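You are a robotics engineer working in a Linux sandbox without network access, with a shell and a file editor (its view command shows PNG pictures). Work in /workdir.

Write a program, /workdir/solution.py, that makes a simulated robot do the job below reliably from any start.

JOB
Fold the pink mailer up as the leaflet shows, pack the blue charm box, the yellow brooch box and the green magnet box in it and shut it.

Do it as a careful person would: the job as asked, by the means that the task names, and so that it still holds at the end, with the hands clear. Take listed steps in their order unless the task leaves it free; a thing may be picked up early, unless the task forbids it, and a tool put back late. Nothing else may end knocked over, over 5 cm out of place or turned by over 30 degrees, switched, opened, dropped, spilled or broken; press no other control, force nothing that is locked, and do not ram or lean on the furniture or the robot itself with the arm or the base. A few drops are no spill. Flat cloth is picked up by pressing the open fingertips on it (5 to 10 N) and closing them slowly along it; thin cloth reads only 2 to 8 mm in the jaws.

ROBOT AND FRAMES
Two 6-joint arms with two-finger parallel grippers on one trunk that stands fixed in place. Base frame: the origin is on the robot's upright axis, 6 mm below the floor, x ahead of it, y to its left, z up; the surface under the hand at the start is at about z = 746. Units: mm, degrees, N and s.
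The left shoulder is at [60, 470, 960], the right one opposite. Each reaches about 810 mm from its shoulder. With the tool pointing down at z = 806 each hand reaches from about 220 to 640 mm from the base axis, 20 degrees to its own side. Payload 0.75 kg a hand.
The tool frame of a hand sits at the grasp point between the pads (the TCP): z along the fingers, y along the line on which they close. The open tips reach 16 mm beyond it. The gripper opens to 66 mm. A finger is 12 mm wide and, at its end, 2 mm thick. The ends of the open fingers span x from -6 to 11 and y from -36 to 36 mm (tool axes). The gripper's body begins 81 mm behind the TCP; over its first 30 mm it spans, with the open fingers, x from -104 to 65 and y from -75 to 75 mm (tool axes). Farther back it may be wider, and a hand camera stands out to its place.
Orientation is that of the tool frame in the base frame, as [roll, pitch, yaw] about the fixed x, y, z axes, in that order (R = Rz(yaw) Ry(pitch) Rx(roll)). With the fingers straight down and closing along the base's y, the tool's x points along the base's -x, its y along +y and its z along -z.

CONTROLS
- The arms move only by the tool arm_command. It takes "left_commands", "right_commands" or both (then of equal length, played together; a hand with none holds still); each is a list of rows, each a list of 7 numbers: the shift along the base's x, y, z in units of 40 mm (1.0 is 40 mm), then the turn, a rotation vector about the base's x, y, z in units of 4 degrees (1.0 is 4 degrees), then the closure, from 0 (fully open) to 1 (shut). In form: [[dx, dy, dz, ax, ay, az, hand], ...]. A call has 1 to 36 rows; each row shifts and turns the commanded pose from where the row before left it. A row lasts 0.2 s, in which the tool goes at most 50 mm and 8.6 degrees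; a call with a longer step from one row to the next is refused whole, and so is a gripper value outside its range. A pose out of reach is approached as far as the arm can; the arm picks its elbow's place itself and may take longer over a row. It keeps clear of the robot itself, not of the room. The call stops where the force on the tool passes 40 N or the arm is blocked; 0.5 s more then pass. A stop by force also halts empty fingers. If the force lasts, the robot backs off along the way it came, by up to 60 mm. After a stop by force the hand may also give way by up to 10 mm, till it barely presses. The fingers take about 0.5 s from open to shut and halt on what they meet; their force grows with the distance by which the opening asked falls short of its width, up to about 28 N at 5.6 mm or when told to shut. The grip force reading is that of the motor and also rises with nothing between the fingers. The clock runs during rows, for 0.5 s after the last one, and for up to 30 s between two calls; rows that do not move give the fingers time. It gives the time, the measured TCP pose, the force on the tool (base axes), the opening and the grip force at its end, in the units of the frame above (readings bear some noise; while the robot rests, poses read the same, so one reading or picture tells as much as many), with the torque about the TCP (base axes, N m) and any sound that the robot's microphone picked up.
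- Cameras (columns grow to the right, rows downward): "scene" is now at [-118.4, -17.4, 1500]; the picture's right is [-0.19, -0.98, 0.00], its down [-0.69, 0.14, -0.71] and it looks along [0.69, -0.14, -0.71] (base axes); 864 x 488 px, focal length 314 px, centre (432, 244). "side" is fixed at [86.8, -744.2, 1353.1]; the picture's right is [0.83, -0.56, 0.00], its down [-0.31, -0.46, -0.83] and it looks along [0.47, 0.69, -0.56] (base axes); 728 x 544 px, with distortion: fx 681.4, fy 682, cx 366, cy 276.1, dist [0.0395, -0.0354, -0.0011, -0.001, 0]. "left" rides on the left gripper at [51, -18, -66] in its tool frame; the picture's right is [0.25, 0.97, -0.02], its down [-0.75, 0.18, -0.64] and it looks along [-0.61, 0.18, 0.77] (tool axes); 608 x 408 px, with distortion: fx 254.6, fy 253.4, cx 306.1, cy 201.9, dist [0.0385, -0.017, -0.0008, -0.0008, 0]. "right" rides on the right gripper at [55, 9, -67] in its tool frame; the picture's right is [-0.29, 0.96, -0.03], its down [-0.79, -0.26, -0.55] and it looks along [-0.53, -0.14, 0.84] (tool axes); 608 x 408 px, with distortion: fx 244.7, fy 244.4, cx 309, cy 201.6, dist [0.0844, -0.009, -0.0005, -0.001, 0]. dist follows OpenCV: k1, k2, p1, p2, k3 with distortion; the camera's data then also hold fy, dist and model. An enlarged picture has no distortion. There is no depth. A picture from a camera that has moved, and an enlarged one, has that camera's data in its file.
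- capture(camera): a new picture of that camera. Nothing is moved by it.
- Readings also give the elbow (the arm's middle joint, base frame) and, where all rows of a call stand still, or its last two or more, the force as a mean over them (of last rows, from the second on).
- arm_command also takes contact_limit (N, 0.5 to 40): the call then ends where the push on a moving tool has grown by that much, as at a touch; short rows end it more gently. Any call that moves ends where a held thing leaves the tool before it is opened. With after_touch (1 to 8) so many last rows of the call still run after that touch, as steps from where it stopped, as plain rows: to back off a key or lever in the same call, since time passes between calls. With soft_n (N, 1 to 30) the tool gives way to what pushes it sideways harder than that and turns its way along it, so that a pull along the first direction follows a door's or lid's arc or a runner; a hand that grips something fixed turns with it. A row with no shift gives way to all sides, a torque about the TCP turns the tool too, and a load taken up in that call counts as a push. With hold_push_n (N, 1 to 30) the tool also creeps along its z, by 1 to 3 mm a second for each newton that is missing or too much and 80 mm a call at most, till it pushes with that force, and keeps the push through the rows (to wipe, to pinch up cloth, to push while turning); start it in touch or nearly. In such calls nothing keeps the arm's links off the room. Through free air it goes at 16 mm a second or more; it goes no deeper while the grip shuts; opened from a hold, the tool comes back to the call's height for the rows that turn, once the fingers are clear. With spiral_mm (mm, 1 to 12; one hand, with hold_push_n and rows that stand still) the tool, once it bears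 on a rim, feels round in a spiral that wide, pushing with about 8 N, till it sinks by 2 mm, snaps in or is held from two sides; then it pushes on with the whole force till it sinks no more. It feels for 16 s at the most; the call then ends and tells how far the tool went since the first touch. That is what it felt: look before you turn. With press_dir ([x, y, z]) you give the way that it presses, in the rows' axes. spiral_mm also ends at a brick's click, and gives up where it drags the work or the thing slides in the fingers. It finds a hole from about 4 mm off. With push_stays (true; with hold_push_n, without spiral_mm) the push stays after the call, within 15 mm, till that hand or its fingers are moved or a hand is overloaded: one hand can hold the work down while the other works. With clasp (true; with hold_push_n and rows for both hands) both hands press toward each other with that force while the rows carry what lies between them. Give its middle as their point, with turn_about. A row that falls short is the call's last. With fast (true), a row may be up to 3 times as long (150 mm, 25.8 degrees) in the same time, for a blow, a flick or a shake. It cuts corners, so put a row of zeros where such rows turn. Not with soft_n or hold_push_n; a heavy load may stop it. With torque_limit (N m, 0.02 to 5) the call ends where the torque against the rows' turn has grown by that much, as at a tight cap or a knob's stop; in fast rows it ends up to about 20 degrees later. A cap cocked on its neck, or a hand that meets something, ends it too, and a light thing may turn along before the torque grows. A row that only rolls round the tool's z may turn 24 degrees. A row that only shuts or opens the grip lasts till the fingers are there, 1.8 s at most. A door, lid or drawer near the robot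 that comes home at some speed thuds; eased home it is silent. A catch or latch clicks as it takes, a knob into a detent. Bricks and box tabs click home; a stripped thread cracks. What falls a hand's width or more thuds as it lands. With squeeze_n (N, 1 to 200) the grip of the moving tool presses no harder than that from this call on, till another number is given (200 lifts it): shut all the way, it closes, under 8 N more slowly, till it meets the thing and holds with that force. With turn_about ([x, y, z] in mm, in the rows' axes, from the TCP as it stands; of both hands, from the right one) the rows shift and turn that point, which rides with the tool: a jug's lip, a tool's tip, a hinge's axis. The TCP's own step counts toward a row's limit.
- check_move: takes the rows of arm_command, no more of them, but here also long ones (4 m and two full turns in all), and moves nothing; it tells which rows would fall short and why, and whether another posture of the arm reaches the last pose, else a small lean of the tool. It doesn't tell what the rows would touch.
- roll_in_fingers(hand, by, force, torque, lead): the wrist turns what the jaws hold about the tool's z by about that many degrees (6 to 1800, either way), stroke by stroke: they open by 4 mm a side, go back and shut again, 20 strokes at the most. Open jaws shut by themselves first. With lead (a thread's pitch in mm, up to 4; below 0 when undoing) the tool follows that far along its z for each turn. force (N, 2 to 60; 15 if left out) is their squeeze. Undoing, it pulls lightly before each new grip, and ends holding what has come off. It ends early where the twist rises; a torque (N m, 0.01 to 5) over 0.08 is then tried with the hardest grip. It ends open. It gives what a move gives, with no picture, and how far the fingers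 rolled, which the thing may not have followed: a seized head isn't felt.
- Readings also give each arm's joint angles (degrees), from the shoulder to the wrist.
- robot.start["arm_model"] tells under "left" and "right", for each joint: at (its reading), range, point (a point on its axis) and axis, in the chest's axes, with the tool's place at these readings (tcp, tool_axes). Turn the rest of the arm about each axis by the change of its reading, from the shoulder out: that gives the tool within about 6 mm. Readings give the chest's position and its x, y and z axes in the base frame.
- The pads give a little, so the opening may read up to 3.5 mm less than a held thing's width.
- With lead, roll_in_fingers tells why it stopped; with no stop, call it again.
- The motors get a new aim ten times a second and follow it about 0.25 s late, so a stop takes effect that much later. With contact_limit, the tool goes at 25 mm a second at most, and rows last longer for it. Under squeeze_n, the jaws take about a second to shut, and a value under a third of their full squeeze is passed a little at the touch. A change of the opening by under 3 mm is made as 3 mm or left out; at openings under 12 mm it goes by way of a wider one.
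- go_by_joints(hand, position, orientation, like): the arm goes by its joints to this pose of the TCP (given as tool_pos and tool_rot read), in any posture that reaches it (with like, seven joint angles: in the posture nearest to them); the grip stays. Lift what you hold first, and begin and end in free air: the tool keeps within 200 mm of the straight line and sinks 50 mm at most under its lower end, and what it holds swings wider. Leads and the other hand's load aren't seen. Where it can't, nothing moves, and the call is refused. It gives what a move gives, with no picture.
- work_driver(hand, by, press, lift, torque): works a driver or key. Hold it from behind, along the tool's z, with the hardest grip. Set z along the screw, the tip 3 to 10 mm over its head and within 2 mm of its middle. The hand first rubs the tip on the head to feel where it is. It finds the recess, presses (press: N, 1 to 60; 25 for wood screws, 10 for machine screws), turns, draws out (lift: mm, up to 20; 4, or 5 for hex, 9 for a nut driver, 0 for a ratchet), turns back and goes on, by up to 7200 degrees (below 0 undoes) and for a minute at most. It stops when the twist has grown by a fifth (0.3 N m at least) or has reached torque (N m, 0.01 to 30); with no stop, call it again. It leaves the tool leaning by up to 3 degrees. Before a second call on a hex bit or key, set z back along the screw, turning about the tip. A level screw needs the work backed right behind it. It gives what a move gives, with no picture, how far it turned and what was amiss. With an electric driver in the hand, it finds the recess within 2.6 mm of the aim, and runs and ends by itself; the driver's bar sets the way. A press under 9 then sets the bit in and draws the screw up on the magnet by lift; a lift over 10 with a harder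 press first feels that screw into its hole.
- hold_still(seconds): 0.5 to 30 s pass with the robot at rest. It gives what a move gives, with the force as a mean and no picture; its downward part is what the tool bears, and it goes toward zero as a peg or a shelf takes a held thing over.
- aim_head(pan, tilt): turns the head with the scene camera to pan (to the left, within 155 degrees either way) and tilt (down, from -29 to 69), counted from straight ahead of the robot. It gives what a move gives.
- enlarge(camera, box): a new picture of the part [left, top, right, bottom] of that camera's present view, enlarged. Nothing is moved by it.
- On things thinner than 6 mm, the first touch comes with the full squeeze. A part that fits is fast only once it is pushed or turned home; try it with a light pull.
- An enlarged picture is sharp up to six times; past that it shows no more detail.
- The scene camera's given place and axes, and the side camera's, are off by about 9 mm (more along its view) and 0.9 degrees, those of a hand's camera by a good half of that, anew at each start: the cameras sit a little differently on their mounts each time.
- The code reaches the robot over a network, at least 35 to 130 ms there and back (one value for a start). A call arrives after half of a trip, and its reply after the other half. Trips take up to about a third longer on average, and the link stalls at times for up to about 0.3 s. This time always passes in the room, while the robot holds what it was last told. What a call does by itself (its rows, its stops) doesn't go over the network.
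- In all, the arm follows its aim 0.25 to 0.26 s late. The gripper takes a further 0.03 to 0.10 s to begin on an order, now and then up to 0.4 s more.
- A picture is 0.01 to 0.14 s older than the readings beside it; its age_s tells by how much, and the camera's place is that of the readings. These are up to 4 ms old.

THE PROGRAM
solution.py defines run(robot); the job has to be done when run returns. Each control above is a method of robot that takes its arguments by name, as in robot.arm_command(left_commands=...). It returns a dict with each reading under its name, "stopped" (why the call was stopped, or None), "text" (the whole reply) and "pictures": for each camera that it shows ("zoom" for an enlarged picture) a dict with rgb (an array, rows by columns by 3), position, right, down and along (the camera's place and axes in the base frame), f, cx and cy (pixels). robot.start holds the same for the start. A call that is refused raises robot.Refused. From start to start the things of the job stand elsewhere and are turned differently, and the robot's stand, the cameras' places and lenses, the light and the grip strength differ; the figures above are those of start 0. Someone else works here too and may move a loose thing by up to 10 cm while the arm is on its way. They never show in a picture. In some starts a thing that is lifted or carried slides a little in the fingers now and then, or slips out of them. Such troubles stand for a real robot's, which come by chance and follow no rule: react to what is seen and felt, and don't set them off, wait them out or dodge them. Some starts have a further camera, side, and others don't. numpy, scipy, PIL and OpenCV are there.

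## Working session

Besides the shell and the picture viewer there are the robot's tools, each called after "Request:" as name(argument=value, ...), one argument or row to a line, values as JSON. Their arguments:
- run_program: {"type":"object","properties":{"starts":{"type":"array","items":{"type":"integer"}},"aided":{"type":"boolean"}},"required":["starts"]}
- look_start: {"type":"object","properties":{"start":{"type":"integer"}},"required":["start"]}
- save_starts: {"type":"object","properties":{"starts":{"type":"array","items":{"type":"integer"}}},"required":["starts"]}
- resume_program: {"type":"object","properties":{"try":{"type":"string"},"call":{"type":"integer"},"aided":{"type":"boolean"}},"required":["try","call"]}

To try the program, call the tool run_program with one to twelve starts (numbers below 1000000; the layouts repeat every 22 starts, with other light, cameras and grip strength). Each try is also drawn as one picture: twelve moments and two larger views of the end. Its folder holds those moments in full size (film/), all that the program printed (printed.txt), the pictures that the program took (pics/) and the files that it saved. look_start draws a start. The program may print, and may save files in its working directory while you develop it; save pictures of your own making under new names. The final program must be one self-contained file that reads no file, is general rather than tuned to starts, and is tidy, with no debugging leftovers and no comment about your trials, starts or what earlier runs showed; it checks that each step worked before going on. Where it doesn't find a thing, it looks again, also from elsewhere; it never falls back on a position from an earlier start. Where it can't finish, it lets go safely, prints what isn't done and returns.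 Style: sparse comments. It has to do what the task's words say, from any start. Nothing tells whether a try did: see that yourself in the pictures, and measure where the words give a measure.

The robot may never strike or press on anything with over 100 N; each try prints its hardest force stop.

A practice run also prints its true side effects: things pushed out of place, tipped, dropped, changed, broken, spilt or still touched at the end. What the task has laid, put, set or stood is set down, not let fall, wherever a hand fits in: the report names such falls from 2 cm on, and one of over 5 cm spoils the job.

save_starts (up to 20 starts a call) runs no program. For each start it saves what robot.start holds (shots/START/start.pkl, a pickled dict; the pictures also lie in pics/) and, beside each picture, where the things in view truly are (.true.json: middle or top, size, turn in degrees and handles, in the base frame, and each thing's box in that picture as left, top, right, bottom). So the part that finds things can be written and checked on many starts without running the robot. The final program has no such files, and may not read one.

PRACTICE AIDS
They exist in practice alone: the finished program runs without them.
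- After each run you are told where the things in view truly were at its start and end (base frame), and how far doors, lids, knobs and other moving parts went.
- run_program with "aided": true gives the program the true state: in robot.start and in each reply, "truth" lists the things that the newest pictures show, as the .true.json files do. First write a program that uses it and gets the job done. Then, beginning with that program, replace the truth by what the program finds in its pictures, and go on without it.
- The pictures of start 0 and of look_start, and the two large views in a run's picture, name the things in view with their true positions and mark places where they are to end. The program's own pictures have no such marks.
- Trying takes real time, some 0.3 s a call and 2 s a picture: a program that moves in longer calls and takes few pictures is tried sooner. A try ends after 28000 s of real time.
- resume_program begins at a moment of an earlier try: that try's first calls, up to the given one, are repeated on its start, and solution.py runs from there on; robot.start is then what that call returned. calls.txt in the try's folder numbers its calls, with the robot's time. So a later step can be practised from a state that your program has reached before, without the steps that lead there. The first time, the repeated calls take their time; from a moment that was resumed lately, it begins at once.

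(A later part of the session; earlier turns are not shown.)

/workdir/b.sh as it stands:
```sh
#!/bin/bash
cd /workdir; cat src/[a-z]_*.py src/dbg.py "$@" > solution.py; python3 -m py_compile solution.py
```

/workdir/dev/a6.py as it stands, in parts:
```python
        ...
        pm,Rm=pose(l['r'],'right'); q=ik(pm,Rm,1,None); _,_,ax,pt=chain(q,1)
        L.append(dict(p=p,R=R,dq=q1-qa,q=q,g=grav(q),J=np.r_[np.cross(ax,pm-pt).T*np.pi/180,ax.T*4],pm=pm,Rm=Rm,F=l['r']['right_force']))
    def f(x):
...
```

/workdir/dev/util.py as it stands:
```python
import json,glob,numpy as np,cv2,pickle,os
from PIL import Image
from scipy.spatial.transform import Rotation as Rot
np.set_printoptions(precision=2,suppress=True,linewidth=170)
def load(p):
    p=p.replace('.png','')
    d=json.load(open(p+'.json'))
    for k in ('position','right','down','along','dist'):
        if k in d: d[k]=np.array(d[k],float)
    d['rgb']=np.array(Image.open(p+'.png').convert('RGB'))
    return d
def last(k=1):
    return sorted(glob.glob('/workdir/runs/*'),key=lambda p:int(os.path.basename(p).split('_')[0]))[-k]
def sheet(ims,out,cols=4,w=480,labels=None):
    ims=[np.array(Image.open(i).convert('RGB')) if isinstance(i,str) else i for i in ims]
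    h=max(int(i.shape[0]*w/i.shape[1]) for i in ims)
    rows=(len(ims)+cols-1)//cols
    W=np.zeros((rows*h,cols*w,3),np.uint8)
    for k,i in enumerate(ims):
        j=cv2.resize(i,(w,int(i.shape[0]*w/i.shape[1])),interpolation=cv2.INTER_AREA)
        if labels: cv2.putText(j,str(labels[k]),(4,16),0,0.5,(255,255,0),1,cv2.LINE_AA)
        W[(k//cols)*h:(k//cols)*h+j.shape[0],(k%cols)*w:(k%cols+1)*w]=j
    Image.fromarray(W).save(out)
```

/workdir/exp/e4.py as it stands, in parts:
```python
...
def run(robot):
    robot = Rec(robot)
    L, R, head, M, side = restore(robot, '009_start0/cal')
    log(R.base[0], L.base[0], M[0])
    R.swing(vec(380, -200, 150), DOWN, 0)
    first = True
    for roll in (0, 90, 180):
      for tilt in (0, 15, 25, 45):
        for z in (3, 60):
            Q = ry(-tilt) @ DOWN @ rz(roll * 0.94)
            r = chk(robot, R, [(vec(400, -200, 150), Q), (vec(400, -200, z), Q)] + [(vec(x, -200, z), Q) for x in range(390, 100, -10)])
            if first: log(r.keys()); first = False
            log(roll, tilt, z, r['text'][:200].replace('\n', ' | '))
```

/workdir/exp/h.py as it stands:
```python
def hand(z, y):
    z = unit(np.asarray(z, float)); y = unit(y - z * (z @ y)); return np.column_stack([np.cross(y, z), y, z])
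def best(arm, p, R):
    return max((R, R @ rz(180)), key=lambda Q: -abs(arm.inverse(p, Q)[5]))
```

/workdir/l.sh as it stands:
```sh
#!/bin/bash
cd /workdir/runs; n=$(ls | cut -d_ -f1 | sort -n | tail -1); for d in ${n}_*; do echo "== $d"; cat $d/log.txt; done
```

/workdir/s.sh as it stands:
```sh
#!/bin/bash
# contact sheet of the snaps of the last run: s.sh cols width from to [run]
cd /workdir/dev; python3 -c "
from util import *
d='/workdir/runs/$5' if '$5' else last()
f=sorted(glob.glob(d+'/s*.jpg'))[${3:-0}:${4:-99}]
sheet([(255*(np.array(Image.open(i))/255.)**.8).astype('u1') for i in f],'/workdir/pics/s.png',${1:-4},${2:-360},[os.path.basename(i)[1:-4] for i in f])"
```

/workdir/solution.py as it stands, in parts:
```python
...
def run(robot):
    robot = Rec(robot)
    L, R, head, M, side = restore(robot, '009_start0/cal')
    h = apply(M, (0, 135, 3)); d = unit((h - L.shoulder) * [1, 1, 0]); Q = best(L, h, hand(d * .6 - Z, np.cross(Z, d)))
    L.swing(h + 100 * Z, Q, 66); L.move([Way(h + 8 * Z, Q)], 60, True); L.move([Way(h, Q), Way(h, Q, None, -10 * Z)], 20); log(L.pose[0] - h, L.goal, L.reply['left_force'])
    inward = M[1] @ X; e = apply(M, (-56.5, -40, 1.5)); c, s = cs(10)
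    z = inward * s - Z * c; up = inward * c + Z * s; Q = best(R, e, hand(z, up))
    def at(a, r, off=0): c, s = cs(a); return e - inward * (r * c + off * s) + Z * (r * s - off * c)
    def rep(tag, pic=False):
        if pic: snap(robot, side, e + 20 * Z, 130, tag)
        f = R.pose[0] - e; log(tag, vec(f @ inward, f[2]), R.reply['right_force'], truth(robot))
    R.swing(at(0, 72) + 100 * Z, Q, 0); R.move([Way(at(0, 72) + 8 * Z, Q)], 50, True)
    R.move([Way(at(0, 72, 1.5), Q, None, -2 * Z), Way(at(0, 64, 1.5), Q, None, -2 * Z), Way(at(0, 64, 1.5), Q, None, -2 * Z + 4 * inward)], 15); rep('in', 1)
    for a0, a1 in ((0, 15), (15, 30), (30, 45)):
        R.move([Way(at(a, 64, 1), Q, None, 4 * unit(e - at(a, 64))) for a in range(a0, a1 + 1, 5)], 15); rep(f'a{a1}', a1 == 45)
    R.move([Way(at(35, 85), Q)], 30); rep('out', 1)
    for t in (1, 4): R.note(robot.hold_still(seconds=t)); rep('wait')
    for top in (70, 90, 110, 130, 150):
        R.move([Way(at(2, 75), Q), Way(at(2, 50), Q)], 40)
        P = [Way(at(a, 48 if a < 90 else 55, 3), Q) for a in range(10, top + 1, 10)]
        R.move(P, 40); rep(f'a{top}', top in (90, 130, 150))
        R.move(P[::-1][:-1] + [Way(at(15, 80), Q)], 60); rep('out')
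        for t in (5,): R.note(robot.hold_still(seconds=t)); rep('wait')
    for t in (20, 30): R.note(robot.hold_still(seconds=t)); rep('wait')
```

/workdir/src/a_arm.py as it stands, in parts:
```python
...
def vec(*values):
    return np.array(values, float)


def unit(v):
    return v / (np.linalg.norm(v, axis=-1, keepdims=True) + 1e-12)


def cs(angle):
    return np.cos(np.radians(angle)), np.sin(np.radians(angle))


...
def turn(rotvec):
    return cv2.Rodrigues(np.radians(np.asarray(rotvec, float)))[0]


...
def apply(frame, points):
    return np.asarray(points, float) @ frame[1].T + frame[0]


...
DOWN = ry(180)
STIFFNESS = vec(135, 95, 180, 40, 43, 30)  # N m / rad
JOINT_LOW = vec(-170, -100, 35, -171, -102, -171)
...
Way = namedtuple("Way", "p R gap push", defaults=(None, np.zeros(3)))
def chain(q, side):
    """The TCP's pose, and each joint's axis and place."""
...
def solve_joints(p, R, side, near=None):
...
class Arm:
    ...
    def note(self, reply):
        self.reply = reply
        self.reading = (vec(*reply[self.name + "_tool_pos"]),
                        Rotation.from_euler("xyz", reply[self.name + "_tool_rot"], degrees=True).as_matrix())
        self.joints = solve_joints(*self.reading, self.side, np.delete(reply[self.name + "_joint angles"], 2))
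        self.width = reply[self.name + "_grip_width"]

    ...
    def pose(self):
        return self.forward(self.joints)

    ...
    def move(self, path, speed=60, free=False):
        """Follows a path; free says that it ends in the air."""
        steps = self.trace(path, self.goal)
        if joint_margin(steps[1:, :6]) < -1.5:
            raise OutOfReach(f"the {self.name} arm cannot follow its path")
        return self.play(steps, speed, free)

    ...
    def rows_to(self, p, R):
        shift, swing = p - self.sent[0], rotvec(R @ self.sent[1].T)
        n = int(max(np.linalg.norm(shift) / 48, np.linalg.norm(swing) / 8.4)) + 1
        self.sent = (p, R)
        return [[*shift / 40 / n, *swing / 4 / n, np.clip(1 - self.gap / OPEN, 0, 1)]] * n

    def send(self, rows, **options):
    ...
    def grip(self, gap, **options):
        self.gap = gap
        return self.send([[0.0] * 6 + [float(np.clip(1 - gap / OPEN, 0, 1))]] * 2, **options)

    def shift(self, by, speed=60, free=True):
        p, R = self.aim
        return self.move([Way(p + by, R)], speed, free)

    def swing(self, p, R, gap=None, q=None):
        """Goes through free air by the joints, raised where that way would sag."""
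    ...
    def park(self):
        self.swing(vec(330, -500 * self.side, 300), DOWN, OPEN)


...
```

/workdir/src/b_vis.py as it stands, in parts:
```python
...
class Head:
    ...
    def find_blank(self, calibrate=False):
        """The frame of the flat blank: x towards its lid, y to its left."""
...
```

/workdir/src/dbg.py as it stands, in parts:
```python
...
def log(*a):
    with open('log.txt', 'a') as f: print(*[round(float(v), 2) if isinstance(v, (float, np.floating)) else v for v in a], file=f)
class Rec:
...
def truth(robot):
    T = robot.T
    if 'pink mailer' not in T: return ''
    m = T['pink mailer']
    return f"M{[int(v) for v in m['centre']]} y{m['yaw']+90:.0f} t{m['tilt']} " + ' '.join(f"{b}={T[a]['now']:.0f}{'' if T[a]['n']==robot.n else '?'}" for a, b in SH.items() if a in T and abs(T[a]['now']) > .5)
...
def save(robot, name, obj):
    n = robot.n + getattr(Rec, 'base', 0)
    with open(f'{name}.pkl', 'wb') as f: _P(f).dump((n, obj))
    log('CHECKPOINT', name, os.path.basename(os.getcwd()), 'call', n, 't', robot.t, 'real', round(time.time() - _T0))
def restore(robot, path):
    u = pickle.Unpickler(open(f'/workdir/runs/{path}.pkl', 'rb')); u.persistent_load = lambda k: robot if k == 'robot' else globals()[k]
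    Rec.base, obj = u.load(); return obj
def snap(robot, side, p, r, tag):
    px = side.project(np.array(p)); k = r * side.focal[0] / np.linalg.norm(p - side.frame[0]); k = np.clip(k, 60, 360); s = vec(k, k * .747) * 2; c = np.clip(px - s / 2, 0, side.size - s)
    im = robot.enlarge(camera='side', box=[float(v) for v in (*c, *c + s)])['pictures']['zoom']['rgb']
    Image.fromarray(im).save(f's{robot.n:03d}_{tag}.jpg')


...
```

View /workdir/runs/014_start0/film.png

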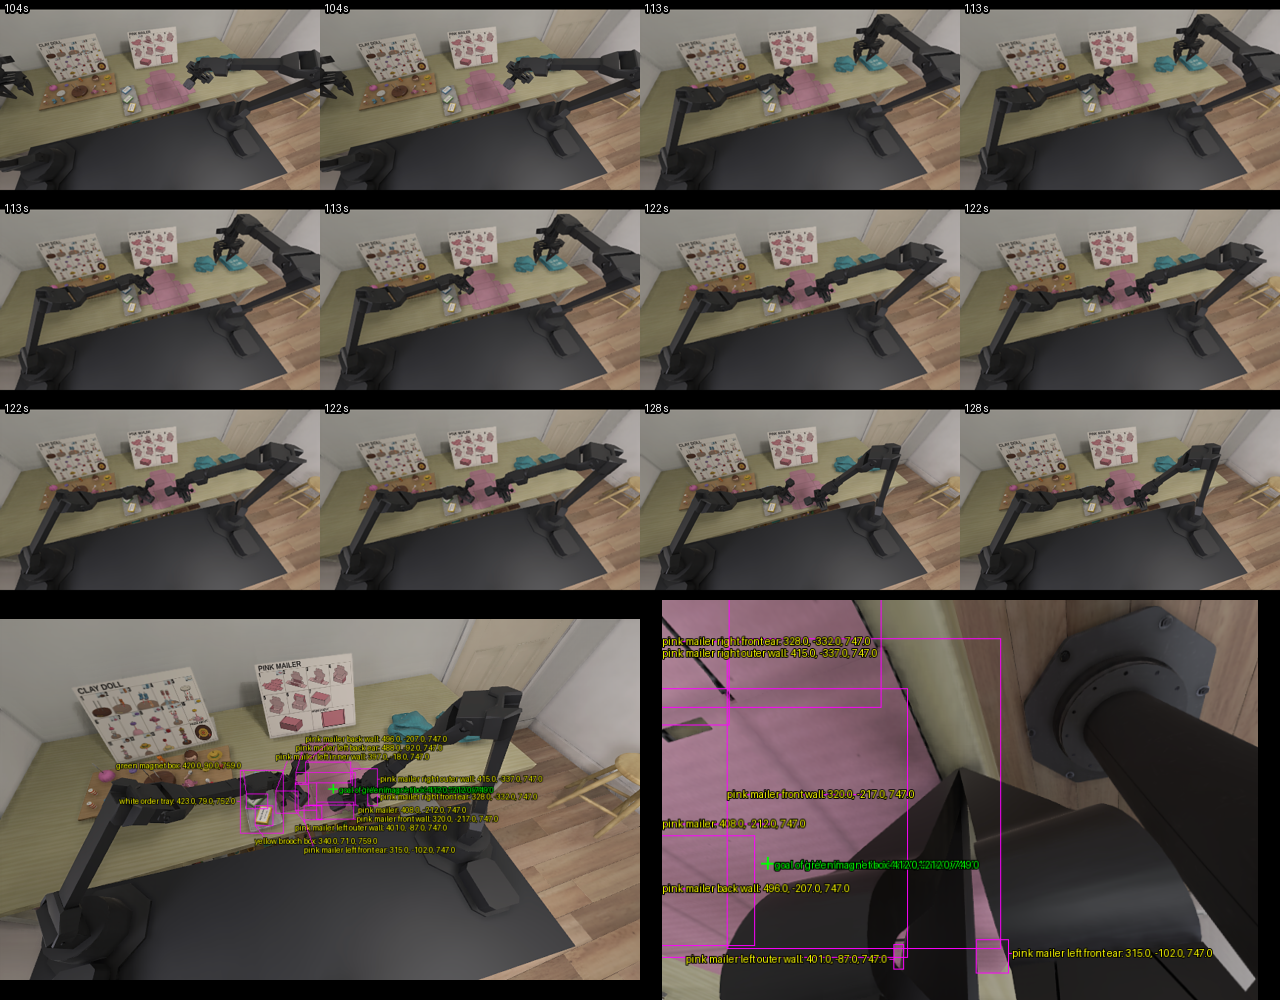

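```bash
cd /workdir && cat > exp/e3.py <<'EOF'
def run(robot):
    robot = Rec(robot)
    L, R, head, M, side = restore(robot, '009_start0/cal')
    h = apply(M, (0, 135, 3)); d = unit((h - L.shoulder) * [1, 1, 0]); Q = best(L, h, hand(d * .6 - Z, np.cross(Z, d)))
    L.swing(h + 100 * Z, Q, 66); L.move([Way(h + 8 * Z, Q)], 60, True); L.move([Way(h, Q), Way(h, Q, None, -6 * Z)], 20); log(L.pose[0] - h, L.goal, L.reply['left_force'])
    inward = M[1] @ X; e = apply(M, (-56.5, -40, 1.5)); c, s = cs(12)
    z = inward * s - Z * c; up = inward * c + Z * s; Q = best(R, e, hand(z, up))
    def at(a, r, off=0): c, s = cs(a); return e - inward * (r * c + off * s) + Z * (r * s - off * c) + 33.5 * up
    def rep(tag, pic=False):
        if pic: snap(robot, side, e + 20 * Z, 130, tag)
        f = R.pose[0] - e - 33.5 * up; log(tag, vec(f @ inward, f[2]), R.reply['right_force'], truth(robot))
    R.swing(at(0, 68) + 100 * Z, Q, 66); R.move([Way(at(0, 68) + 8 * Z, Q)], 50, True); rep('above')
    for off in (-2, 0, 1.5, 3):
        R.move([Way(at(0, 68, off), Q)], 10); rep(f'down{off}')
    R.move([Way(at(0, 68, 1), Q)], 10)
    for r in (66, 64, 62, 60):
        R.move([Way(at(0, r, 1), Q)], 10); rep(f'in{r}')
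    for a0, a1 in ((0, 15), (15, 30), (30, 45)):
        R.move([Way(at(a, 60, 1), Q) for a in range(a0, a1 + 1, 5)], 15); rep(f'a{a1}', a1 == 45)
    R.move([Way(at(45, 50), Q)], 30); rep('under', 1)
    save(robot, 'up', (L, R, head, M, side))
    R.move([Way(at(30, 75), Q)], 30); rep('out', 1)
    for t in (1, 4): R.note(robot.hold_still(seconds=t)); rep('wait')
    save(robot, 'out', (L, R, head, M, side))
EOF
./b.sh exp/h.py exp/e3.py
```

```text
(no output)
```

Request:
resume_program(
  try="009_start0",
  call=46,
  aided=true,
)

```text
start 0: the program ran to its end; ended at 157 s after 24 calls; force stops 0; side effects: mailer left side is still touched; picture: runs/015_start0/film.png
truly, at the start (base frame, mm): pink mailer middle [407.0, -212.0, 747.0], turned -87.0 degrees; blue charm box middle [514.0, 93.0, 759.0], turned -51.0 degrees; pink mailer inside top [411.0, -212.0, 749.0], turned -87.0 degrees; yellow brooch box middle [340.0, 71.0, 759.0], turned -22.0 degrees; green magnet box middle [420.0, 90.0, 759.0], turned 131.0 degrees; white order tray middle [423.0, 79.0, 752.0], turned -85.0 degrees; pink mailer left inner wall middle [397.0, -18.0, 747.0], turned to 0.0 degrees (shut 90.0, open 0.0); pink mailer left wall top middle [398.0, -52.0, 747.0], turned to 0.0 degrees (shut 90.0, open 0.0); pink mailer left outer wall middle [400.0, -87.0, 747.0], turned to -0.0 degrees (shut 90.0, open 0.0); pink mailer left front ear middle [314.0, -102.0, 747.0], turned to -0.0 degrees (shut 90.0, open 0.0); pink mailer front wall middle [320.0, -217.0, 747.0], turned to 0.0 degrees (shut 90.0, open 0.0); pink mailer left back ear middle [487.0, -92.0, 747.0], turned to 0.0 degrees (shut 90.0, open 0.0); apple doll arm middle [542.0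, 261.0, 767.0], turned -87.0 degrees; pink mailer right front ear middle [327.0, -332.0, 747.0], turned to -0.0 degrees (shut 90.0, open 0.0); pink mailer right outer wall middle [414.0, -337.0, 747.0], turned to -0.0 degrees (shut 90.0, open 0.0); pink mailer back wall middle [495.0, -207.0, 747.0], turned to -0.0 degrees (shut 90.0, open 0.0)
truly, at the end (base frame, mm): pink mailer middle [409.0, -212.0, 747.0], turned -87.0 degrees; blue charm box middle [514.0, 93.0, 759.0], turned -51.0 degrees; pink mailer inside top [412.0, -212.0, 749.0], turned -87.0 degrees; yellow brooch box middle [340.0, 71.0, 759.0], turned -22.0 degrees; green magnet box middle [420.0, 90.0, 759.0], turned 131.0 degrees; pink mailer left outer wall middle [401.0, -87.0, 747.0], turned to -0.0 degrees (shut 90.0, open 0.0); pink mailer left wall top middle [399.0, -53.0, 747.0], turned to 0.4 degrees (shut 90.0, open 0.0); pink mailer left inner wall middle [397.0, -18.0, 747.0], turned to -0.0 degrees (shut 90.0, open 0.0); pink mailer front wall middle [321.0, -217.0, 748.0], turned to 0.8 degrees (shut 90.0, open 0.0); pink mailer left front ear middle [315.0, -103.0, 748.0], turned to 1.1 degrees (shut 90.0, open 0.0); pink mailer left back ear middle [488.0, -92.0, 748.0], turned to 1.1 degrees (shut 90.0, open 0.0); pink mailer right front ear middle [329.0, -332.0, 748.0], turned to -0.1 degrees (shut 90.0, open 0.0); pink mailer right outer wall middle [416.0, -337.0, 747.0], turned to 0.0 degrees (shut 90.0, open 0.0); white order tray middle [423.0, 79.0, 752.0], turned -85.0 degrees; pink mailer right wall top middle [418.0, -372.0, 747.0], turned to -0.0 degrees (shut 90.0, open 0.0); pink mailer back wall middle [497.0, -207.0, 747.0], turned to 0.0 degrees (shut 90.0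, open 0.0)
truly, parts that move: pink mailer left inner wall turns from 90 (shut) to 0 (open) degrees: 0 at the start, 0 to 0 on the way, -0 at the end; pink mailer left wall top turns from 90 (shut) to 0 (open) degrees: 0 at the start, 0 to 0.4 on the way, 0.4 at the end; pink mailer left outer wall turns from 90 (shut) to 0 (open) degrees: -0 at the start, -0 to -0 on the way, -0 at the end; pink mailer left front ear turns from 90 (shut) to 0 (open) degrees: -0 at the start, -0 to 1.1 on the way, 1.1 at the end; pink mailer front wall turns from 90 (shut) to 0 (open) degrees: 0 at the start, 0 to 0.8 on the way, 0.8 at the end; pink mailer left back ear turns from 90 (shut) to 0 (open) degrees: 0 at the start, 0 to 1.1 on the way, 1.1 at the end; pink mailer right front ear turns from 90 (shut) to 0 (open) degrees: -0 at the start, -0.1 to -0 on the way, -0.1 at the end; pink mailer right outer wall turns from 90 (shut) to 0 (open) degrees: -0 at the start, -0 to -0 on the way, 0 at the end
```

```bash
cd /workdir && ./l.sh | cut -c1-260
```

```text
== 015_start0
[-1.8 -1.4  2.9] [56.9 52.8 68.4  4.2 27.3  0.1] [-1.4, 1.9, 18.1]
above [-70.6   8.2] [2.7, 2.2, 3.3] M[408, -212, 747] y3 t0 
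down-2 [-70.1   1.4] [0.5, 0.2, 3.8] M[408, -212, 747] y3 t0 
down0 [-69.4   0. ] [1.2, 1.9, 4.1] M[408, -212, 747] y3 t0 
down1.5 [-69.4  -1.1] [-0.5, 0.3, 6.4] M[408, -212, 747] y3 t0 
down3 [-69.2  -1.1] [-2.3, 1.6, 14.1] M[407, -212, 747] y3 t0 
in66 [-65.5  -0.9] [-6.5, -6.9, 3.1] M[407, -212, 747] y3 t0 
in64 [-64.3  -0.7] [-6.0, -5.4, 1.9] M[407, -212, 747] y3 t0 
in62 [-62.9  -0.7] [-6.6, -6.2, 3.5] M[407, -212, 747] y3 t0 
in60 [-62.6  -1. ] [-9.1, -6.3, 4.3] M[407, -212, 747] y3 t0 
a15 [-57.6  16. ] [-1.8, -2.9, -6.2] M[409, -212, 747] y3 t0 F=1 Lfe=1 Lbe=1
a30 [-51.3  29.6] [-2.2, -1.9, -7.5] M[409, -212, 747] y3 t0 F=1 Lfe=1 Lbe=1
a45 [-44.1  42.9] [-1.9, -1.6, -7.3] M[409, -212, 747] y3 t0 F=1 Lfe=1 Lbe=1
under [-36.7  36.5] [-6.6, -5.0, 1.6] M[409, -212, 747] y3 t0 F=1 Lfe=1 Lbe=1
CHECKPOINT up 015_start0 call 66 t 148.2 real 50
out [-65.2  39.8] [6.6, 6.5, -4.1] M[409, -212, 747] y3 t0 F=1 Lfe=1 Lbe=1
wait [-65.2  39.8] [5.7, 6.9, -4.4] M[409, -212, 747] y3 t0 F=1 Lfe=1 Lbe=1
wait [-65.2  39.8] [6.1, 5.7, -3.5] M[409, -212, 747] y3 t0 F=1 Lfe=1 Lbe=1
CHECKPOINT out 015_start0 call 70 t 156.6 real 60
```

```bash
cd /workdir && cat > exp/e5.py <<'EOF'
def run(robot):
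    robot = Rec(robot)
    L, R, head, M, side = restore(robot, '009_start0/cal')
    data = []
    for A, p in ((R, vec(300, -420, 0)), (R, vec(420, -250, 3)), (R, vec(560, -200, 3)), (L, vec(290, 0, 0))):
        Q = DOWN
        A.swing(p + 80 * Z, Q, 0); A.move([Way(p + 8 * Z, Q)], 50, True); A.move([Way(p + 1 * Z, Q)], 10)
        def step(d):
            A.send(A.rows_to(A.sent[0] + d, A.sent[1]) + [[0.] * 6 + [1.]] * 3)
            f, m = vec(*A.reply[A.name + '_force']), vec(*A.reply[A.name + '_moment'])
            qc = solve_joints(*A.sent, A.side, A.joints); t, _, ax, pl = chain(A.joints, A.side)
            tau = -(np.cross(ax, t - pl) @ f / 1000 + ax @ m)
            data.append((qc, A.joints, tau, f, A.sent[0], A.reading[0]))
            with np.printoptions(precision=2): log(A.sent[0] - A.reading[0], A.pose[0] - p, f, qc - A.joints, tau)
            return f
        log(A.name, p)
        for i in range(12):
            if step(-2 * Z)[2] > 24: break
        for d in (3 * X, -3 * X, -3 * X, 3 * X, 3 * Y, -3 * Y, -3 * Y, 3 * Y): step(d)
        for j in range(i + 2): 
            step(2 * Z)
        A.shift(80 * Z)
        if p[0] > 500: A.park()
    pickle.dump(data, open('d.pkl', 'wb'))
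EOF
./b.sh exp/h.py exp/e5.py
```

```text
(no output)
```

Request:
resume_program(
  try="009_start0",
  call=46,
)

```text
start 0: the program crashed; ended at 258 s after 95 calls; force stops 1, the hardest at 40 N; side effects: none; picture: runs/016_start0/film.png
truly, at the start (base frame, mm): pink mailer middle [407.0, -212.0, 747.0], turned -87.0 degrees; blue charm box middle [514.0, 93.0, 759.0], turned -51.0 degrees; pink mailer inside top [411.0, -212.0, 749.0], turned -87.0 degrees; yellow brooch box middle [340.0, 71.0, 759.0], turned -22.0 degrees; green magnet box middle [420.0, 90.0, 759.0], turned 131.0 degrees; white order tray middle [423.0, 79.0, 752.0], turned -85.0 degrees; pink mailer left inner wall middle [397.0, -18.0, 747.0], turned to 0.0 degrees (shut 90.0, open 0.0); pink mailer left wall top middle [398.0, -52.0, 747.0], turned to 0.0 degrees (shut 90.0, open 0.0); pink mailer left outer wall middle [400.0, -87.0, 747.0], turned to -0.0 degrees (shut 90.0, open 0.0); pink mailer left front ear middle [314.0, -102.0, 747.0], turned to -0.0 degrees (shut 90.0, open 0.0); pink mailer front wall middle [320.0, -217.0, 747.0], turned to 0.0 degrees (shut 90.0, open 0.0); pink mailer left back ear middle [487.0, -92.0, 747.0], turned to 0.0 degrees (shut 90.0, open 0.0); apple doll arm middle [542.0, 261.0, 767.0], turned -87.0 degrees; pink mailer right front ear middle [327.0, -332.0, 747.0], turned to -0.0 degrees (shut 90.0, open 0.0); pink mailer right outer wall middle [414.0, -337.0, 747.0], turned to -0.0 degrees (shut 90.0, open 0.0); pink mailer back wall middle [495.0, -207.0, 747.0], turned to -0.0 degrees (shut 90.0, open 0.0)
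truly, at the end (base frame, mm): pink mailer middle [412.0, -211.0, 747.0], turned -86.0 degrees; blue charm box middle [516.0, 95.0, 759.0], turned -53.0 degrees; pink mailer inside top [416.0, -211.0, 749.0], turned -86.0 degrees; yellow brooch box middle [341.0, 77.0, 759.0], turned -24.0 degrees; green magnet box middle [422.0, 94.0, 759.0], turned 129.0 degrees; pink mailer left inner wall middle [399.0, -17.0, 747.0], turned to 0.0 degrees (shut 90.0, open 0.0); pink mailer left front ear middle [318.0, -102.0, 747.0], turned to 0.0 degrees (shut 90.0, open 0.0); pink mailer left wall top middle [401.0, -52.0, 747.0], turned to 0.0 degrees (shut 90.0, open 0.0); pink mailer left outer wall middle [403.0, -86.0, 747.0], turned to 0.0 degrees (shut 90.0, open 0.0); white order tray middle [425.0, 84.0, 752.0], turned -87.0 degrees; pink mailer left back ear middle [490.0, -90.0, 747.0], turned to 0.0 degrees (shut 90.0, open 0.0); pink mailer front wall middle [324.0, -217.0, 747.0], turned to 0.0 degrees (shut 90.0, open 0.0); pink mailer back wall middle [500.0, -205.0, 747.0], turned to -0.0 degrees (shut 90.0, open 0.0); pink mailer left lid wing middle [579.0, -94.0, 747.0], turned to 0.1 degrees (shut 90.0, open 0.0); pink mailer right inner wall middle [425.0, -405.0, 747.0], turned to -0.0 degrees (shut 90.0, open 0.0); pink mailer right front ear middle [333.0, -332.0, 747.0], turned to 0.0 degrees (shut 90.0, open 0.0)
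truly, parts that move: pink mailer left inner wall turns from 90 (shut) to 0 (open) degrees: 0 at the start, 0 to 0 on the way, 0 at the end; pink mailer left wall top turns from 90 (shut) to 0 (open) degrees: 0 at the start, 0 to 0 on the way, 0 at the end; pink mailer left outer wall turns from 90 (shut) to 0 (open) degrees: -0 at the start, -0 to -0 on the way, 0 at the end; pink mailer left front ear turns from 90 (shut) to 0 (open) degrees: -0 at the start, -0 to -0 on the way, 0 at the end; pink mailer front wall turns from 90 (shut) to 0 (open) degrees: 0 at the start, 0 to 0 on the way, 0 at the end; pink mailer left back ear turns from 90 (shut) to 0 (open) degrees: 0 at the start, 0 to 0 on the way, 0 at the end; pink mailer right front ear turns from 90 (shut) to 0 (open) degrees: -0 at the start, -0 to -0 on the way, 0 at the end; pink mailer right outer wall turns from 90 (shut) to 0 (open) degrees: -0 at the start, -0 to -0 on the way, 0 at the end
Traceback (most recent call last):
  File "solution.py", line 674, in run
    for d in (3 * X, -3 * X, -3 * X, 3 * X, 3 * Y, -3 * Y, -3 * Y, 3 * Y): step(d)
                                                                           ~~~~^^^
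  File "solution.py", line 664, in step
    A.send(A.rows_to(A.sent[0] + d, A.sent[1]) + [[0.] * 6 + [1.]] * 3)
    ~~~~~~^^^^^^^^^^^^^^^^^^^^^^^^^^^^^^^^^^^^^^^^^^^^^^^^^^^^^^^^^^^^^
  File "solution.py", line 260, in send
    raise Trouble(f"the {self.name} arm was stopped: {self.reply['stopped'] or 'out of reach'}")
<run_path>.Trouble: the left arm was stopped: stopped in row 3 (left hand): the force on the tool passed its limit at 40 N (the readings are from after the stop); the commanded pose is now the measured one
```

```bash
cd /workdir && ./l.sh | cut -c1-260 | sed 's/  */ /g' | head -45
```

```text
== 016_start0
right [ 300. -420. 0.]
[1.83 0.36 0.58] [-3.78 -0.57 0.03] [-5.8 -1.9 16.3] [-0.12 -0.18 0.11 0.21 -0.62 -0.32] [ 0.15 2.62 -1.18 0.03 -1.42 -0. ]
[ 1.73 0.46 -1.32] [-3.68 -0.68 -0.07] [-7.2 -1.2 24.3] [-0.09 0.25 0.13 0.13 -1.07 -0.21] [-0.06 4.25 -0.92 -0.06 -1.76 -0.03]
[ 4.73 0.56 -1.32] [-3.68 -0.77 -0.07] [-11.8 -1.7 26.4] [-0.23 0.54 -0.48 0.19 -0.75 -0.42] [-0.17 4.06 -2.66 -0.16 -2.47 -0.06]
[ 1.73 0.46 -1.32] [-3.68 -0.68 -0.07] [-8.2 -2.7 25.5] [-0.09 0.25 0.13 0.13 -1.07 -0.21] [ 0.23 4.22 -1.48 0.05 -2.11 -0.02]
[-1.27 0.46 -1.32] [-3.62 -0.74 -0.09] [-1.5 -2.5 28. ] [ 0.05 0.03 0.59 0.21 -1.12 -0.15] [ 0.52 6.19 1.99 0.21 -0.75 0.01]
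[ 1.73 0.46 -1.32] [-3.62 -0.74 -0.09] [-5.5 -4. 29.7] [-0.12 0.32 -0.02 0.28 -0.8 -0.38] [ 0.67 5.87 0.28 0.23 -1.5 0.01]
[ 1.63 3.26 -1.32] [-3.51 -0.62 -0.11] [ -8.8 -10.5 31.3] [ 0.42 0.4 -0.2 0.59 -0.62 -0.13] [ 2.03 5.6 -1.53 0.68 -2.25 0.03]
[ 1.63 0.36 -1.32] [-3.51 -0.72 -0.11] [-9.5 -4.8 28.1] [-0.23 0.33 -0.05 0.6 -0.71 -0.8 ] [ 0.56 4.98 -1.54 0.27 -1.99 0.08]
[ 1.73 -2.54 -1.32] [-3.62 -0.74 -0.09] [-6.7 1.4 26.6] [-0.8 0.25 0.13 0.3 -0.9 -1.08] [-0.72 5.08 -0.07 -0.18 -1.44 0.02]
[ 1.73 0.46 -1.32] [-3.62 -0.74 -0.09] [-6.2 -3.7 29. ] [-0.12 0.32 -0.02 0.28 -0.8 -0.38] [ 0.61 5.59 -0.08 0.15 -1.6 -0.04]
[1.73 0.46 0.68] [-3.62 -0.74 -0.09] [-6.4 -3.7 25.4] [-0.12 -0.15 -0.02 0.35 -0.34 -0.46] [ 0.53 4.94 -0.32 0.2 -1.36 0.02]
[1.93 0.36 2.48] [-3.82 -0.63 0.11] [-3.2 -2.1 11.8] [-0.15 -0.55 -0.06 0.42 0.1 -0.57] [ 0.28 2.41 -0.12 0.16 -0.52 0.04]
[2.03 0.26 4.38] [-3.95 -0.5 0.22] [-2.5 -0.7 2.6] [-0.16 -1.01 -0.01 0.42 0.42 -0.59] [-0.02 0.45 -0.61 0.05 -0.2 0.04]
right [ 420. -250. 3.]
[0.92 0.65 2.03] [-1. -0.83 0.06] [-0.1 -1.2 7.4] [ 0.08 -0.48 0.43 -0.27 -0.74 0.26] [ 0.44 2.82 1.06 0.14 -0.35 -0.02]
[0.82 0.65 0.03] [-0.87 -0.86 0.04] [-2.8 -2.2 10.7] [ 0.06 -0.18 0.38 -0.21 -0.9 0.2 ] [ 0.21 3.6 0.53 0.05 -0.97 -0.03]
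[ 0.42 0.35 -1.87] [-0.42 -0.55 -0.07] [-3. -2.5 17.8] [ 0.08 0.07 0.39 -0.27 -1.02 0.27] [ 0.29 6.45 1.78 0.07 -1.15 -0.05]
[ 0.32 0.25 -4.07] [-0.32 -0.45 0.13] [-5.8 -3.6 22.4] [ 0.07 0.35 0.43 -0.29 -1.34 0.29] [-0.01 7.72 1.41 -0. -1.85 0.03]
[ 0.12 0.15 -6.07] [-0.09 -0.38 0.12] [-7.3 -4.4 25.7] [ 0.05 0.62 0.41 -0.23 -1.51 0.23] [-0. 8.73 1.35 -0.07 -2.25 -0.03]
[ 2.92 0.05 -6.07] [ 0.11 -0.28 0.12] [-15.9 -9.8 24.1] [-0.16 0.92 -0.2 -0.2 -1.21 -0.02] [-0.13 6.5 -2.75 -0.01 -3.84 0.11]
[-0.18 -0.05 -6.07] [ 0.21 -0.18 0.12] [-5.6 -4.3 23.4] [ 0.05 0.58 0.5 -0.23 -1.56 0.23] [ 0.26 8.08 1.51 0.1 -1.93 0.06]
[-3.18 -0.15 -6.17] [ 0.34 -0.09 0.18] [ 1.7 -1.7 23.5] [ 0.27 0.42 0.85 -0.26 -1.38 0.48] [ 0.97 9.61 4.68 0.39 -0.39 0.06]
[-0.18 -0.15 -6.17] [ 0.34 -0.09 0.18] [-6.7 -4.8 24.3] [ 0.05 0.74 0.18 -0.23 -1.05 0.22] [ 0.26 8.45 1.44 -0.01 -1.91 -0.02]
[-0.18 2.75 -6.17] [0.29 0.01 0.19] [-13.1 -11.3 22.1] [ 0.36 0.89 -0.11 -0.19 -1.03 0.5 ] [ 1.11 6.08 -2.4 0.29 -3.41 0.04]
[-0.18 -0.15 -6.17] [ 0.29 -0.09 0.19] [-8.5 -6.3 22.7] [ 0.03 0.68 0.31 -0.19 -1.25 0.18] [ 0.36 7.29 0.11 0.1 -2.42 0.02]
[-0.18 -3.15 -6.17] [ 0.31 -0.06 0.2 ] [-3.7 -1.1 20.1] [-0.27 0.5 0.69 -0.32 -1.41 -0.02] [-0.44 7.37 2.24 -0.11 -1.19 0.02]
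[-0.18 -0.25 -6.17] [0.31 0.04 0.2 ] [-7.4 -6. 21.4] [ 0.06 0.7 0.28 -0.31 -1.18 0.3 ] [ 0.57 6.89 0.23 0.06 -2.26 -0.05]
[-0.18 -0.15 -4.17] [ 0.31 -0.06 0.2 ] [-10.7 -7.2 21.7] [ 0.07 0.44 0.27 -0.3 -0.91 0.29] [ 0.17 6.61 -0.86 0.04 -2.67 0.04]
[-0.18 -0.15 -2.17] [ 0.31 -0.06 0.2 ] [-7.8 -4.4 20.1] [ 0.07 0.17 0.26 -0.28 -0.64 0.26] [-0.15 6.79 0.53 -0.12 -1.79 -0.01]
[-0.18 -0.15 -0.27] [ 0.31 -0.06 0.3 ] [-5.7 -3.9 16.3] [ 0.07 -0.09 0.26 -0.26 -0.38 0.24] [ 0.11 5.64 0.64 0.03 -1.32 0.02]
[-0.08 -0.15 1.73] [ 0.19 -0.09 0.29] [-3.3 -2.9 10.4] [ 0.03 -0.37 0.28 -0.12 -0.17 0.08] [ 0.31 3.74 0.56 0.08 -0.71 -0.01]
[0.72 0.35 3.63] [-0.72 -0.54 0.43] [-3.2 -1.5 3.9] [ 0.05 -0.63 0.31 -0.22 -0.24 0.18] [-0.17 1.23 -0.38 -0.06 -0.45 -0.02]
[1.62 0.95 5.83] [-1.7 -1.13 0.26] [-2.9 -1.4 2.4] [ 0.06 -0.88 0.21 -0.24 -0.12 0.19] [-0.16 0.58 -0.63 -0.05 -0.45 0. ]
right [ 560. -200. 3.]
[3.62 2.59 4.38] [-0.92 -2.72 0.18] [-17. -9.4 7.3] [ 0.04 -0.59 0.33 -0.01 -1.18 0.02] [ 0.08 0.25 -3.83 0.02 -4.01 -0. ]
[3.32 2.39 2.38] [-0.59 -2.54 0.16] [-16.3 -9.5 9.8] [ 0.02 -0.41 0.36 0.04 -1.31 0.09] [ 0.32 1.71 -3.03 0.08 -3.98 0. ]
[2.62 1.79 0.58] [ 0.16 -1.9 -0.03] [-13.7 -8.4 12.3] [ 0.05 -0.31 0.53 -0.1 -1.39 0.18] [ 0.49 3.63 -1.55 0.11 -3.48 -0. ]
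[ 2.22 1.49 -1.42] [ 0.59 -1.62 -0.05] [-17.6 -9.6 13.5] [ 0.03 -0.17 0.64 -0.05 -1.56 0.15] [ 0. 3.44 -2.48 -0.06 -4.37 0.02]
[ 1.72 1.29 -3.42] [ 1.16 -1.42 -0.07] [-5.7 -3.4 15.6] [ 0.03 0.1 0.5 -0.04 -1.46 0.15] [ 0.16 7.25 2.07 0.11 -1.71 0.01]
[ 1.12 0.89 -5.42] [ 1.83 -1.02 -0.1 ] [-4.4 -1.9 16.5] [ 0.02 0.32 0.47 -0.04 -1.42 0.14] [-0.28 8.04 2.8 -0.05 -1.42 0.06]
[ 0.82 0.69 -7.42] [ 2.18 -0.81 -0.1 ] [-9.2 -6.1 17.9] [ 0.04 0.56 0.39 -0.08 -1.44 0.27] [ 0.54 7.66 1.38 0.19 -2.63 0.03]
[ 0.52 0.69 -9.42] [ 2.48 -0.81 -0.1 ] [-14.7 -8.5 18.6] [ 0.05 0.69 0.53 -0.09 -1.71 0.31] [ 0.27 6.94 -0.15 -0.02 -3.79 0. ]
[ 0.02 0.09 -11.32] [ 3.05 -0.21 -0.22] [-11.1 -7.1 20.8] [ 0.02 0.9 0.49 -0.08 -1.65 0.28] [ 0.51 8.92 1.59 0.15 -3.04 0.04]
```

```bash
cd /workdir && python3 - <<'EOF'
import re,numpy as np
G=[];
for l in open('runs/016_start0/log.txt'):
    if l[0] in 'rl': G.append([]); continue
    if l[0]!='[': continue
    G[-1].append([float(x) for x in re.findall(r'-?\d+\.?\d*',l)])
np.set_printoptions(precision=2,suppress=True,linewidth=200)
for g in G:
    g=np.array(g); dq=g[:,9:15]; t=g[:,15:21]
    print(len(g),[ (round(np.polyfit(np.radians(dq[:,i]),t[:,i],1)[0]), round(np.corrcoef(dq[:,i],t[:,i])[0,1],2)) for i in range(6)])
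    A=np.c_[g[:,:3],np.ones(len(g))]; print(np.linalg.lstsq(A,g[:,6:9],rcond=None)[0].T)
print(np.array(G[-1])[:,:9])
EOF
```

```text
13 [(120, np.float64(0.86)), (172, np.float64(0.8)), (213, np.float64(0.78)), (55, np.float64(0.68)), (52, np.float64(0.62)), (-4, np.float64(-0.45))]
[[-1.69 -0.37  0.96 -3.  ]
 [ 0.19 -2.02  0.34 -2.33]
 [-0.32  0.82 -4.21 22.48]]
19 [(139, np.float64(0.81)), (228, np.float64(0.85)), (369, np.float64(0.92)), (32, np.float64(0.22)), (60, np.float64(0.47)), (-1, np.float64(-0.06))]
[[-2.35 -1.15  0.84 -3.01]
 [-0.96 -1.43  0.6  -2.25]
 [-0.08  0.25 -1.79 12.78]]
33 [(132, np.float64(0.43)), (90, np.float64(0.46)), (222, np.float64(0.63)), (-37, np.float64(-0.28)), (225, np.float64(0.68)), (7, np.float64(0.54))]
[[-2.97 -1.81  1.45 -0.88]
 [-1.51 -1.42  0.85 -0.35]
 [ 0.38  0.07 -0.81 10.95]]
13 [(12, np.float64(0.06)), (272, np.float64(0.79)), (476, np.float64(0.87)), (43, np.float64(0.21)), (78, np.float64(0.36)), (14, np.float64(0.69))]
[[ -1.7    2.21   0.6    5.52]
 [  3.18  -4.59  -1.13 -10.32]
 [ -0.31  -0.36  -1.59  13.09]]
[[  1.38  -3.96   5.08  -2.38   1.67  -0.22  -4.8    9.3    7.1 ]
 [  1.38  -3.86   3.08  -2.38   1.57  -0.22  -4.6   10.    10.1 ]
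 [  1.28  -3.86   1.08  -2.28   1.57  -0.22  -2.2    7.4   11.5 ]
 [  1.28  -3.86  -0.92  -2.28   1.57  -0.22  -3.7    9.4   13.  ]
 [  1.28  -3.76  -2.82  -2.28   1.47  -0.32  -4.8   10.7   18.5 ]
 [  1.28  -3.76  -4.82  -2.3    1.44  -0.33  -7.6   18.9   21.5 ]
 [  1.18  -3.66  -6.82  -2.2    1.34  -0.33  -6.8   16.3   25.2 ]
 [  4.18  -3.66  -6.82  -2.2    1.34  -0.33 -13.    24.6   23.8 ]
 [  1.18  -3.66  -6.82  -2.2    1.34  -0.33 -10.5   21.5   25.3 ]
 [ -1.82  -3.66  -6.82  -2.19   1.3   -0.33  -2.8    5.6   25.7 ]
 [  1.18  -3.76  -6.82  -2.19   1.4   -0.33  -7.6   16.1   25.2 ]
 [  1.08  -0.76  -6.82  -2.14   1.34  -0.35  -2.     4.2   23.8 ]
 [  1.18  -3.66  -6.82  -2.24   1.29  -0.35 -14.7   26.8   25.7 ]]
```

```bash
cd /workdir && sed -i 's/STIFFNESS = vec(135, 95, 180, 40, 43, 30)/STIFFNESS = vec(130, 190, 260, 45, 55, 30)/' src/a_arm.py && cat > exp/e3.py <<'EOF'
def run(robot):
    robot = Rec(robot)
    L, R, head, M, side = restore(robot, '009_start0/cal')
    for top, sq in ((30, 7), (55, 7)):
        inward = M[1] @ X; e = apply(M, (-56.5, -40, 1.5))
        Q0 = best(R, e, hand(-Z, inward)); ax = np.cross(Z, inward)
        def at(a, h=0, push=0, gap=None):
            T = turn(ax * a); return Way(e + T @ (-31.5 * inward + .3 * Z) + h * Z, turn(ax * (a - 2)) @ Q0, gap, -push * Z)
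        def rep(tag, pic=False):
            if pic: snap(robot, side, e + 20 * Z - 30 * inward, 70, tag)
            p, Q = R.pose; y = Q[:, 1] * np.sign(Q[:, 1] @ inward) * (R.width / 2 + .5)
            log(tag, *[vec(f @ inward, f[2]) for f in (p - e - y, p - e + y)], R.width, R.reply['right_finger_force'], R.reply['right_force'], truth(robot))
        R.swing(*at(0, 60)[:2], 66); R.move([at(0, 20)], 50, True); R.move([at(0, 6)], 20, True); rep('above')
        R.move([at(0, 0), at(0, 0, 7)], 10); rep('down', 1)
        R.grip(0, squeeze_n=sq); R.note(robot.hold_still(seconds=1)); rep('grip', 1)
        for a0 in range(0, top, 10):
            R.move([at(a, 0, 7) for a in (a0 + 2.5, a0 + 5, a0 + 7.5, a0 + 10) if a <= top], 10); rep(f'a{a0+10}', a0 % 20 == 0)
        R.grip(66); rep('open', 1)
        R.move([at(top, 0, 0), at(top, 40)], 30); rep('away')
        for t in (1, 4): R.note(robot.hold_still(seconds=t)); rep('wait')
        if top == 30: M = head.find_blank(); log(M[0])
    save(robot, 'out', (L, R, head, M, side))
EOF
./b.sh exp/h.py exp/e3.py
```

```text
(no output)
```

Request:
resume_program(
  try="009_start0",
  call=46,
  aided=true,
)

```text
start 0: the program ran to its end; ended at 185 s after 42 calls; force stops 0; side effects: mailer is still touched; picture: runs/017_start0/film.png
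truly, at the start (base frame, mm): pink mailer middle [407.0, -212.0, 747.0], turned -87.0 degrees; blue charm box middle [514.0, 93.0, 759.0], turned -51.0 degrees; pink mailer inside top [411.0, -212.0, 749.0], turned -87.0 degrees; yellow brooch box middle [340.0, 71.0, 759.0], turned -22.0 degrees; green magnet box middle [420.0, 90.0, 759.0], turned 131.0 degrees; white order tray middle [423.0, 79.0, 752.0], turned -85.0 degrees; pink mailer left inner wall middle [397.0, -18.0, 747.0], turned to 0.0 degrees (shut 90.0, open 0.0); pink mailer left wall top middle [398.0, -52.0, 747.0], turned to 0.0 degrees (shut 90.0, open 0.0); pink mailer left outer wall middle [400.0, -87.0, 747.0], turned to -0.0 degrees (shut 90.0, open 0.0); pink mailer left front ear middle [314.0, -102.0, 747.0], turned to -0.0 degrees (shut 90.0, open 0.0); pink mailer front wall middle [320.0, -217.0, 747.0], turned to 0.0 degrees (shut 90.0, open 0.0); pink mailer left back ear middle [487.0, -92.0, 747.0], turned to 0.0 degrees (shut 90.0, open 0.0); apple doll arm middle [542.0, 261.0, 767.0], turned -87.0 degrees; pink mailer right front ear middle [327.0, -332.0, 747.0], turned to -0.0 degrees (shut 90.0, open 0.0); pink mailer right outer wall middle [414.0, -337.0, 747.0], turned to -0.0 degrees (shut 90.0, open 0.0); pink mailer back wall middle [495.0, -207.0, 747.0], turned to -0.0 degrees (shut 90.0, open 0.0)
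truly, at the end (base frame, mm): pink mailer middle [420.0, -210.0, 778.0], turned -86.0 degrees; blue charm box middle [514.0, 94.0, 759.0], turned -51.0 degrees; pink mailer inside top [424.0, -210.0, 779.0], turned -86.0 degrees; yellow brooch box middle [340.0, 72.0, 759.0], turned -23.0 degrees; green magnet box middle [421.0, 91.0, 759.0], turned 130.0 degrees; pink mailer front wall middle [337.0, -215.0, 801.0], turned to 24.3 degrees (shut 90.0, open 0.0); pink mailer right front ear middle [346.0, -330.0, 802.0], turned to 0.1 degrees (shut 90.0, open 0.0); pink mailer right outer wall middle [428.0, -335.0, 779.0], turned to 0.0 degrees (shut 90.0, open 0.0); pink mailer right wall top middle [430.0, -369.0, 779.0], turned to -0.0 degrees (shut 90.0, open 0.0); pink mailer left front ear middle [331.0, -100.0, 800.0], turned to 0.0 degrees (shut 90.0, open 0.0); pink mailer back wall middle [507.0, -204.0, 767.0], turned to 1.2 degrees (shut 90.0, open 0.0); pink mailer right inner wall middle [432.0, -404.0, 779.0], turned to -0.0 degrees (shut 90.0, open 0.0); pink mailer right back ear middle [513.0, -319.0, 768.0], turned to 0.0 degrees (shut 90.0, open 0.0); pink mailer left outer wall middle [411.0, -85.0, 777.0], turned to 0.0 degrees (shut 90.0, open 0.0); pink mailer left wall top middle [409.0, -50.0, 776.0], turned to 0.1 degrees (shut 90.0, open 0.0); pink mailer left back ear middle [498.0, -90.0, 766.0], turned to 0.0 degrees (shut 90.0, open 0.0)
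truly, parts that move: pink mailer left inner wall turns from 90 (shut) to 0 (open) degrees: 0 at the start, 0 to 0 on the way, 0 at the end; pink mailer left wall top turns from 90 (shut) to 0 (open) degrees: 0 at the start, 0 to 0.1 on the way, 0.1 at the end; pink mailer left outer wall turns from 90 (shut) to 0 (open) degrees: -0 at the start, -0 to 0.1 on the way, 0 at the end; pink mailer left front ear turns from 90 (shut) to 0 (open) degrees: -0 at the start, -0 to -0 on the way, 0 at the end; pink mailer front wall turns from 90 (shut) to 0 (open) degrees: 0 at the start, 0 to 54.4 on the way, 24.3 at the end; pink mailer left back ear turns from 90 (shut) to 0 (open) degrees: 0 at the start, 0 to 0 on the way, 0 at the end; pink mailer right front ear turns from 90 (shut) to 0 (open) degrees: -0 at the start, -0 to 0.1 on the way, 0.1 at the end; pink mailer right outer wall turns from 90 (shut) to 0 (open) degrees: -0 at the start, -0 to -0 on the way, 0 at the end
```

```bash
cd /workdir && ./l.sh | cut -c1-260 | sed 's/  */ /g'; ./s.sh 4 360
```

```text
== 017_start0
above [-66.8 5.2] [0. 7.5] 65.9 0.1 [0.6, 1.7, 4.1] M[407, -212, 747] y3 t0 
down [-65. -0.7] [1.9 1.8] 65.9 0.0 [1.2, 2.4, 8.8] M[407, -212, 747] y3 t0 
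grip [-63.7 -0.5] [1. 1.7] 63.8 7.8 [-0.8, -0.1, 13.0] M[407, -212, 747] y3 t0 
a10 [-62.5 10.7] [1.1 1.6] 63.2 5.0 [-11.4, -6.6, 13.6] M[407, -212, 747] y3 t0 F=10
a20 [-49.7 17.2] [-2.7 2.1] 48.3 0.4 [-4.4, -3.8, 4.7] M[405, -212, 747] y3 t0 F=1
a30 [-30.4 12.3] [-22.2 7.8] 8.4 0.0 [-4.3, -1.9, 3.0] M[402, -213, 747] y3 t0 F=1
open [-57.7 32.7] [-2.1 1.7] 62.6 0.1 [-7.2, -2.4, 22.3] M[411, -210, 747] y4 t0 
away [-53.2 73. ] [ 6. 41.8] 65.9 0.1 [-2.1, -2.1, -6.7] M[416, -208, 747] y4 t0 F=1
wait [-53.2 73. ] [ 6. 41.9] 65.9 0.0 [-2.5, -1.7, -6.4] M[416, -208, 747] y4 t0 F=1
wait [-53.2 73. ] [ 6. 41.9] 65.9 0.0 [-2.2, -1.2, -6.0] M[416, -208, 747] y4 t0 F=1
[ 414.2 -210.9 0. ]
above [-65.2 5.7] [1.7 8.4] 65.9 0.0 [1.8, 2.3, 3.7] M[416, -208, 747] y4 t0 F=1
down [-66.2 -1.1] [0.3 1.1] 65.5 0.1 [2.0, 2.8, 19.6] M[416, -208, 747] y4 t0 F=1
grip [-63.8 -1.1] [-0.6 1.1] 62.2 5.7 [2.8, 0.9, 13.5] M[416, -208, 747] y4 t0 
a10 [-62.7 10.4] [-0.7 1.3] 61.7 3.8 [-10.2, -7.1, 13.8] M[416, -208, 747] y4 t0 F=11
a20 [-59.7 20.7] [-0.8 1.7] 60.9 6.5 [-9.7, -6.5, 11.4] M[416, -208, 747] y4 t0 F=20
a30 [-55.1 30.7] [-0.8 1.9] 60.5 5.1 [-12.6, -8.0, 12.8] M[416, -208, 747] y4 t0 F=30
a40 [-47.6 39.9] [0.3 2.5] 59.8 8.1 [-13.1, -5.8, 13.3] M[417, -208, 747] y4 t0 F=40
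a50 [-39.7 47.7] [1.2 3. ] 59.6 7.3 [-13.3, -6.5, 15.3] M[418, -208, 747] y4 t0 F=49
a60 [-35.3 51. ] [1.4 2.8] 59.6 7.0 [-14.8, -6.6, 16.0] M[418, -208, 747] y4 t0 F=54
open [-36.4 53.3] [2. 1.8] 63.2 0.1 [-12.4, -7.9, 16.2] M[418, -208, 747] y4 t0 F=24
away [-36.2 93.2] [ 4. 39.9] 65.7 0.0 [12.4, 8.0, -4.9] M[420, -210, 778] y4 t8 F=24 B=1
wait [-36.2 93.2] [ 4. 39.9] 65.7 0.3 [12.6, 6.4, -5.7] M[420, -210, 778] y4 t8 F=24 B=1
wait [-36.3 93.2] [ 3.9 39.9] 65.7 0.5 [10.8, 6.6, -6.7] M[420, -210, 778] y4 t8 F=24 B=1
CHECKPOINT out 017_start0 call 88 t 184.9 real 99
```

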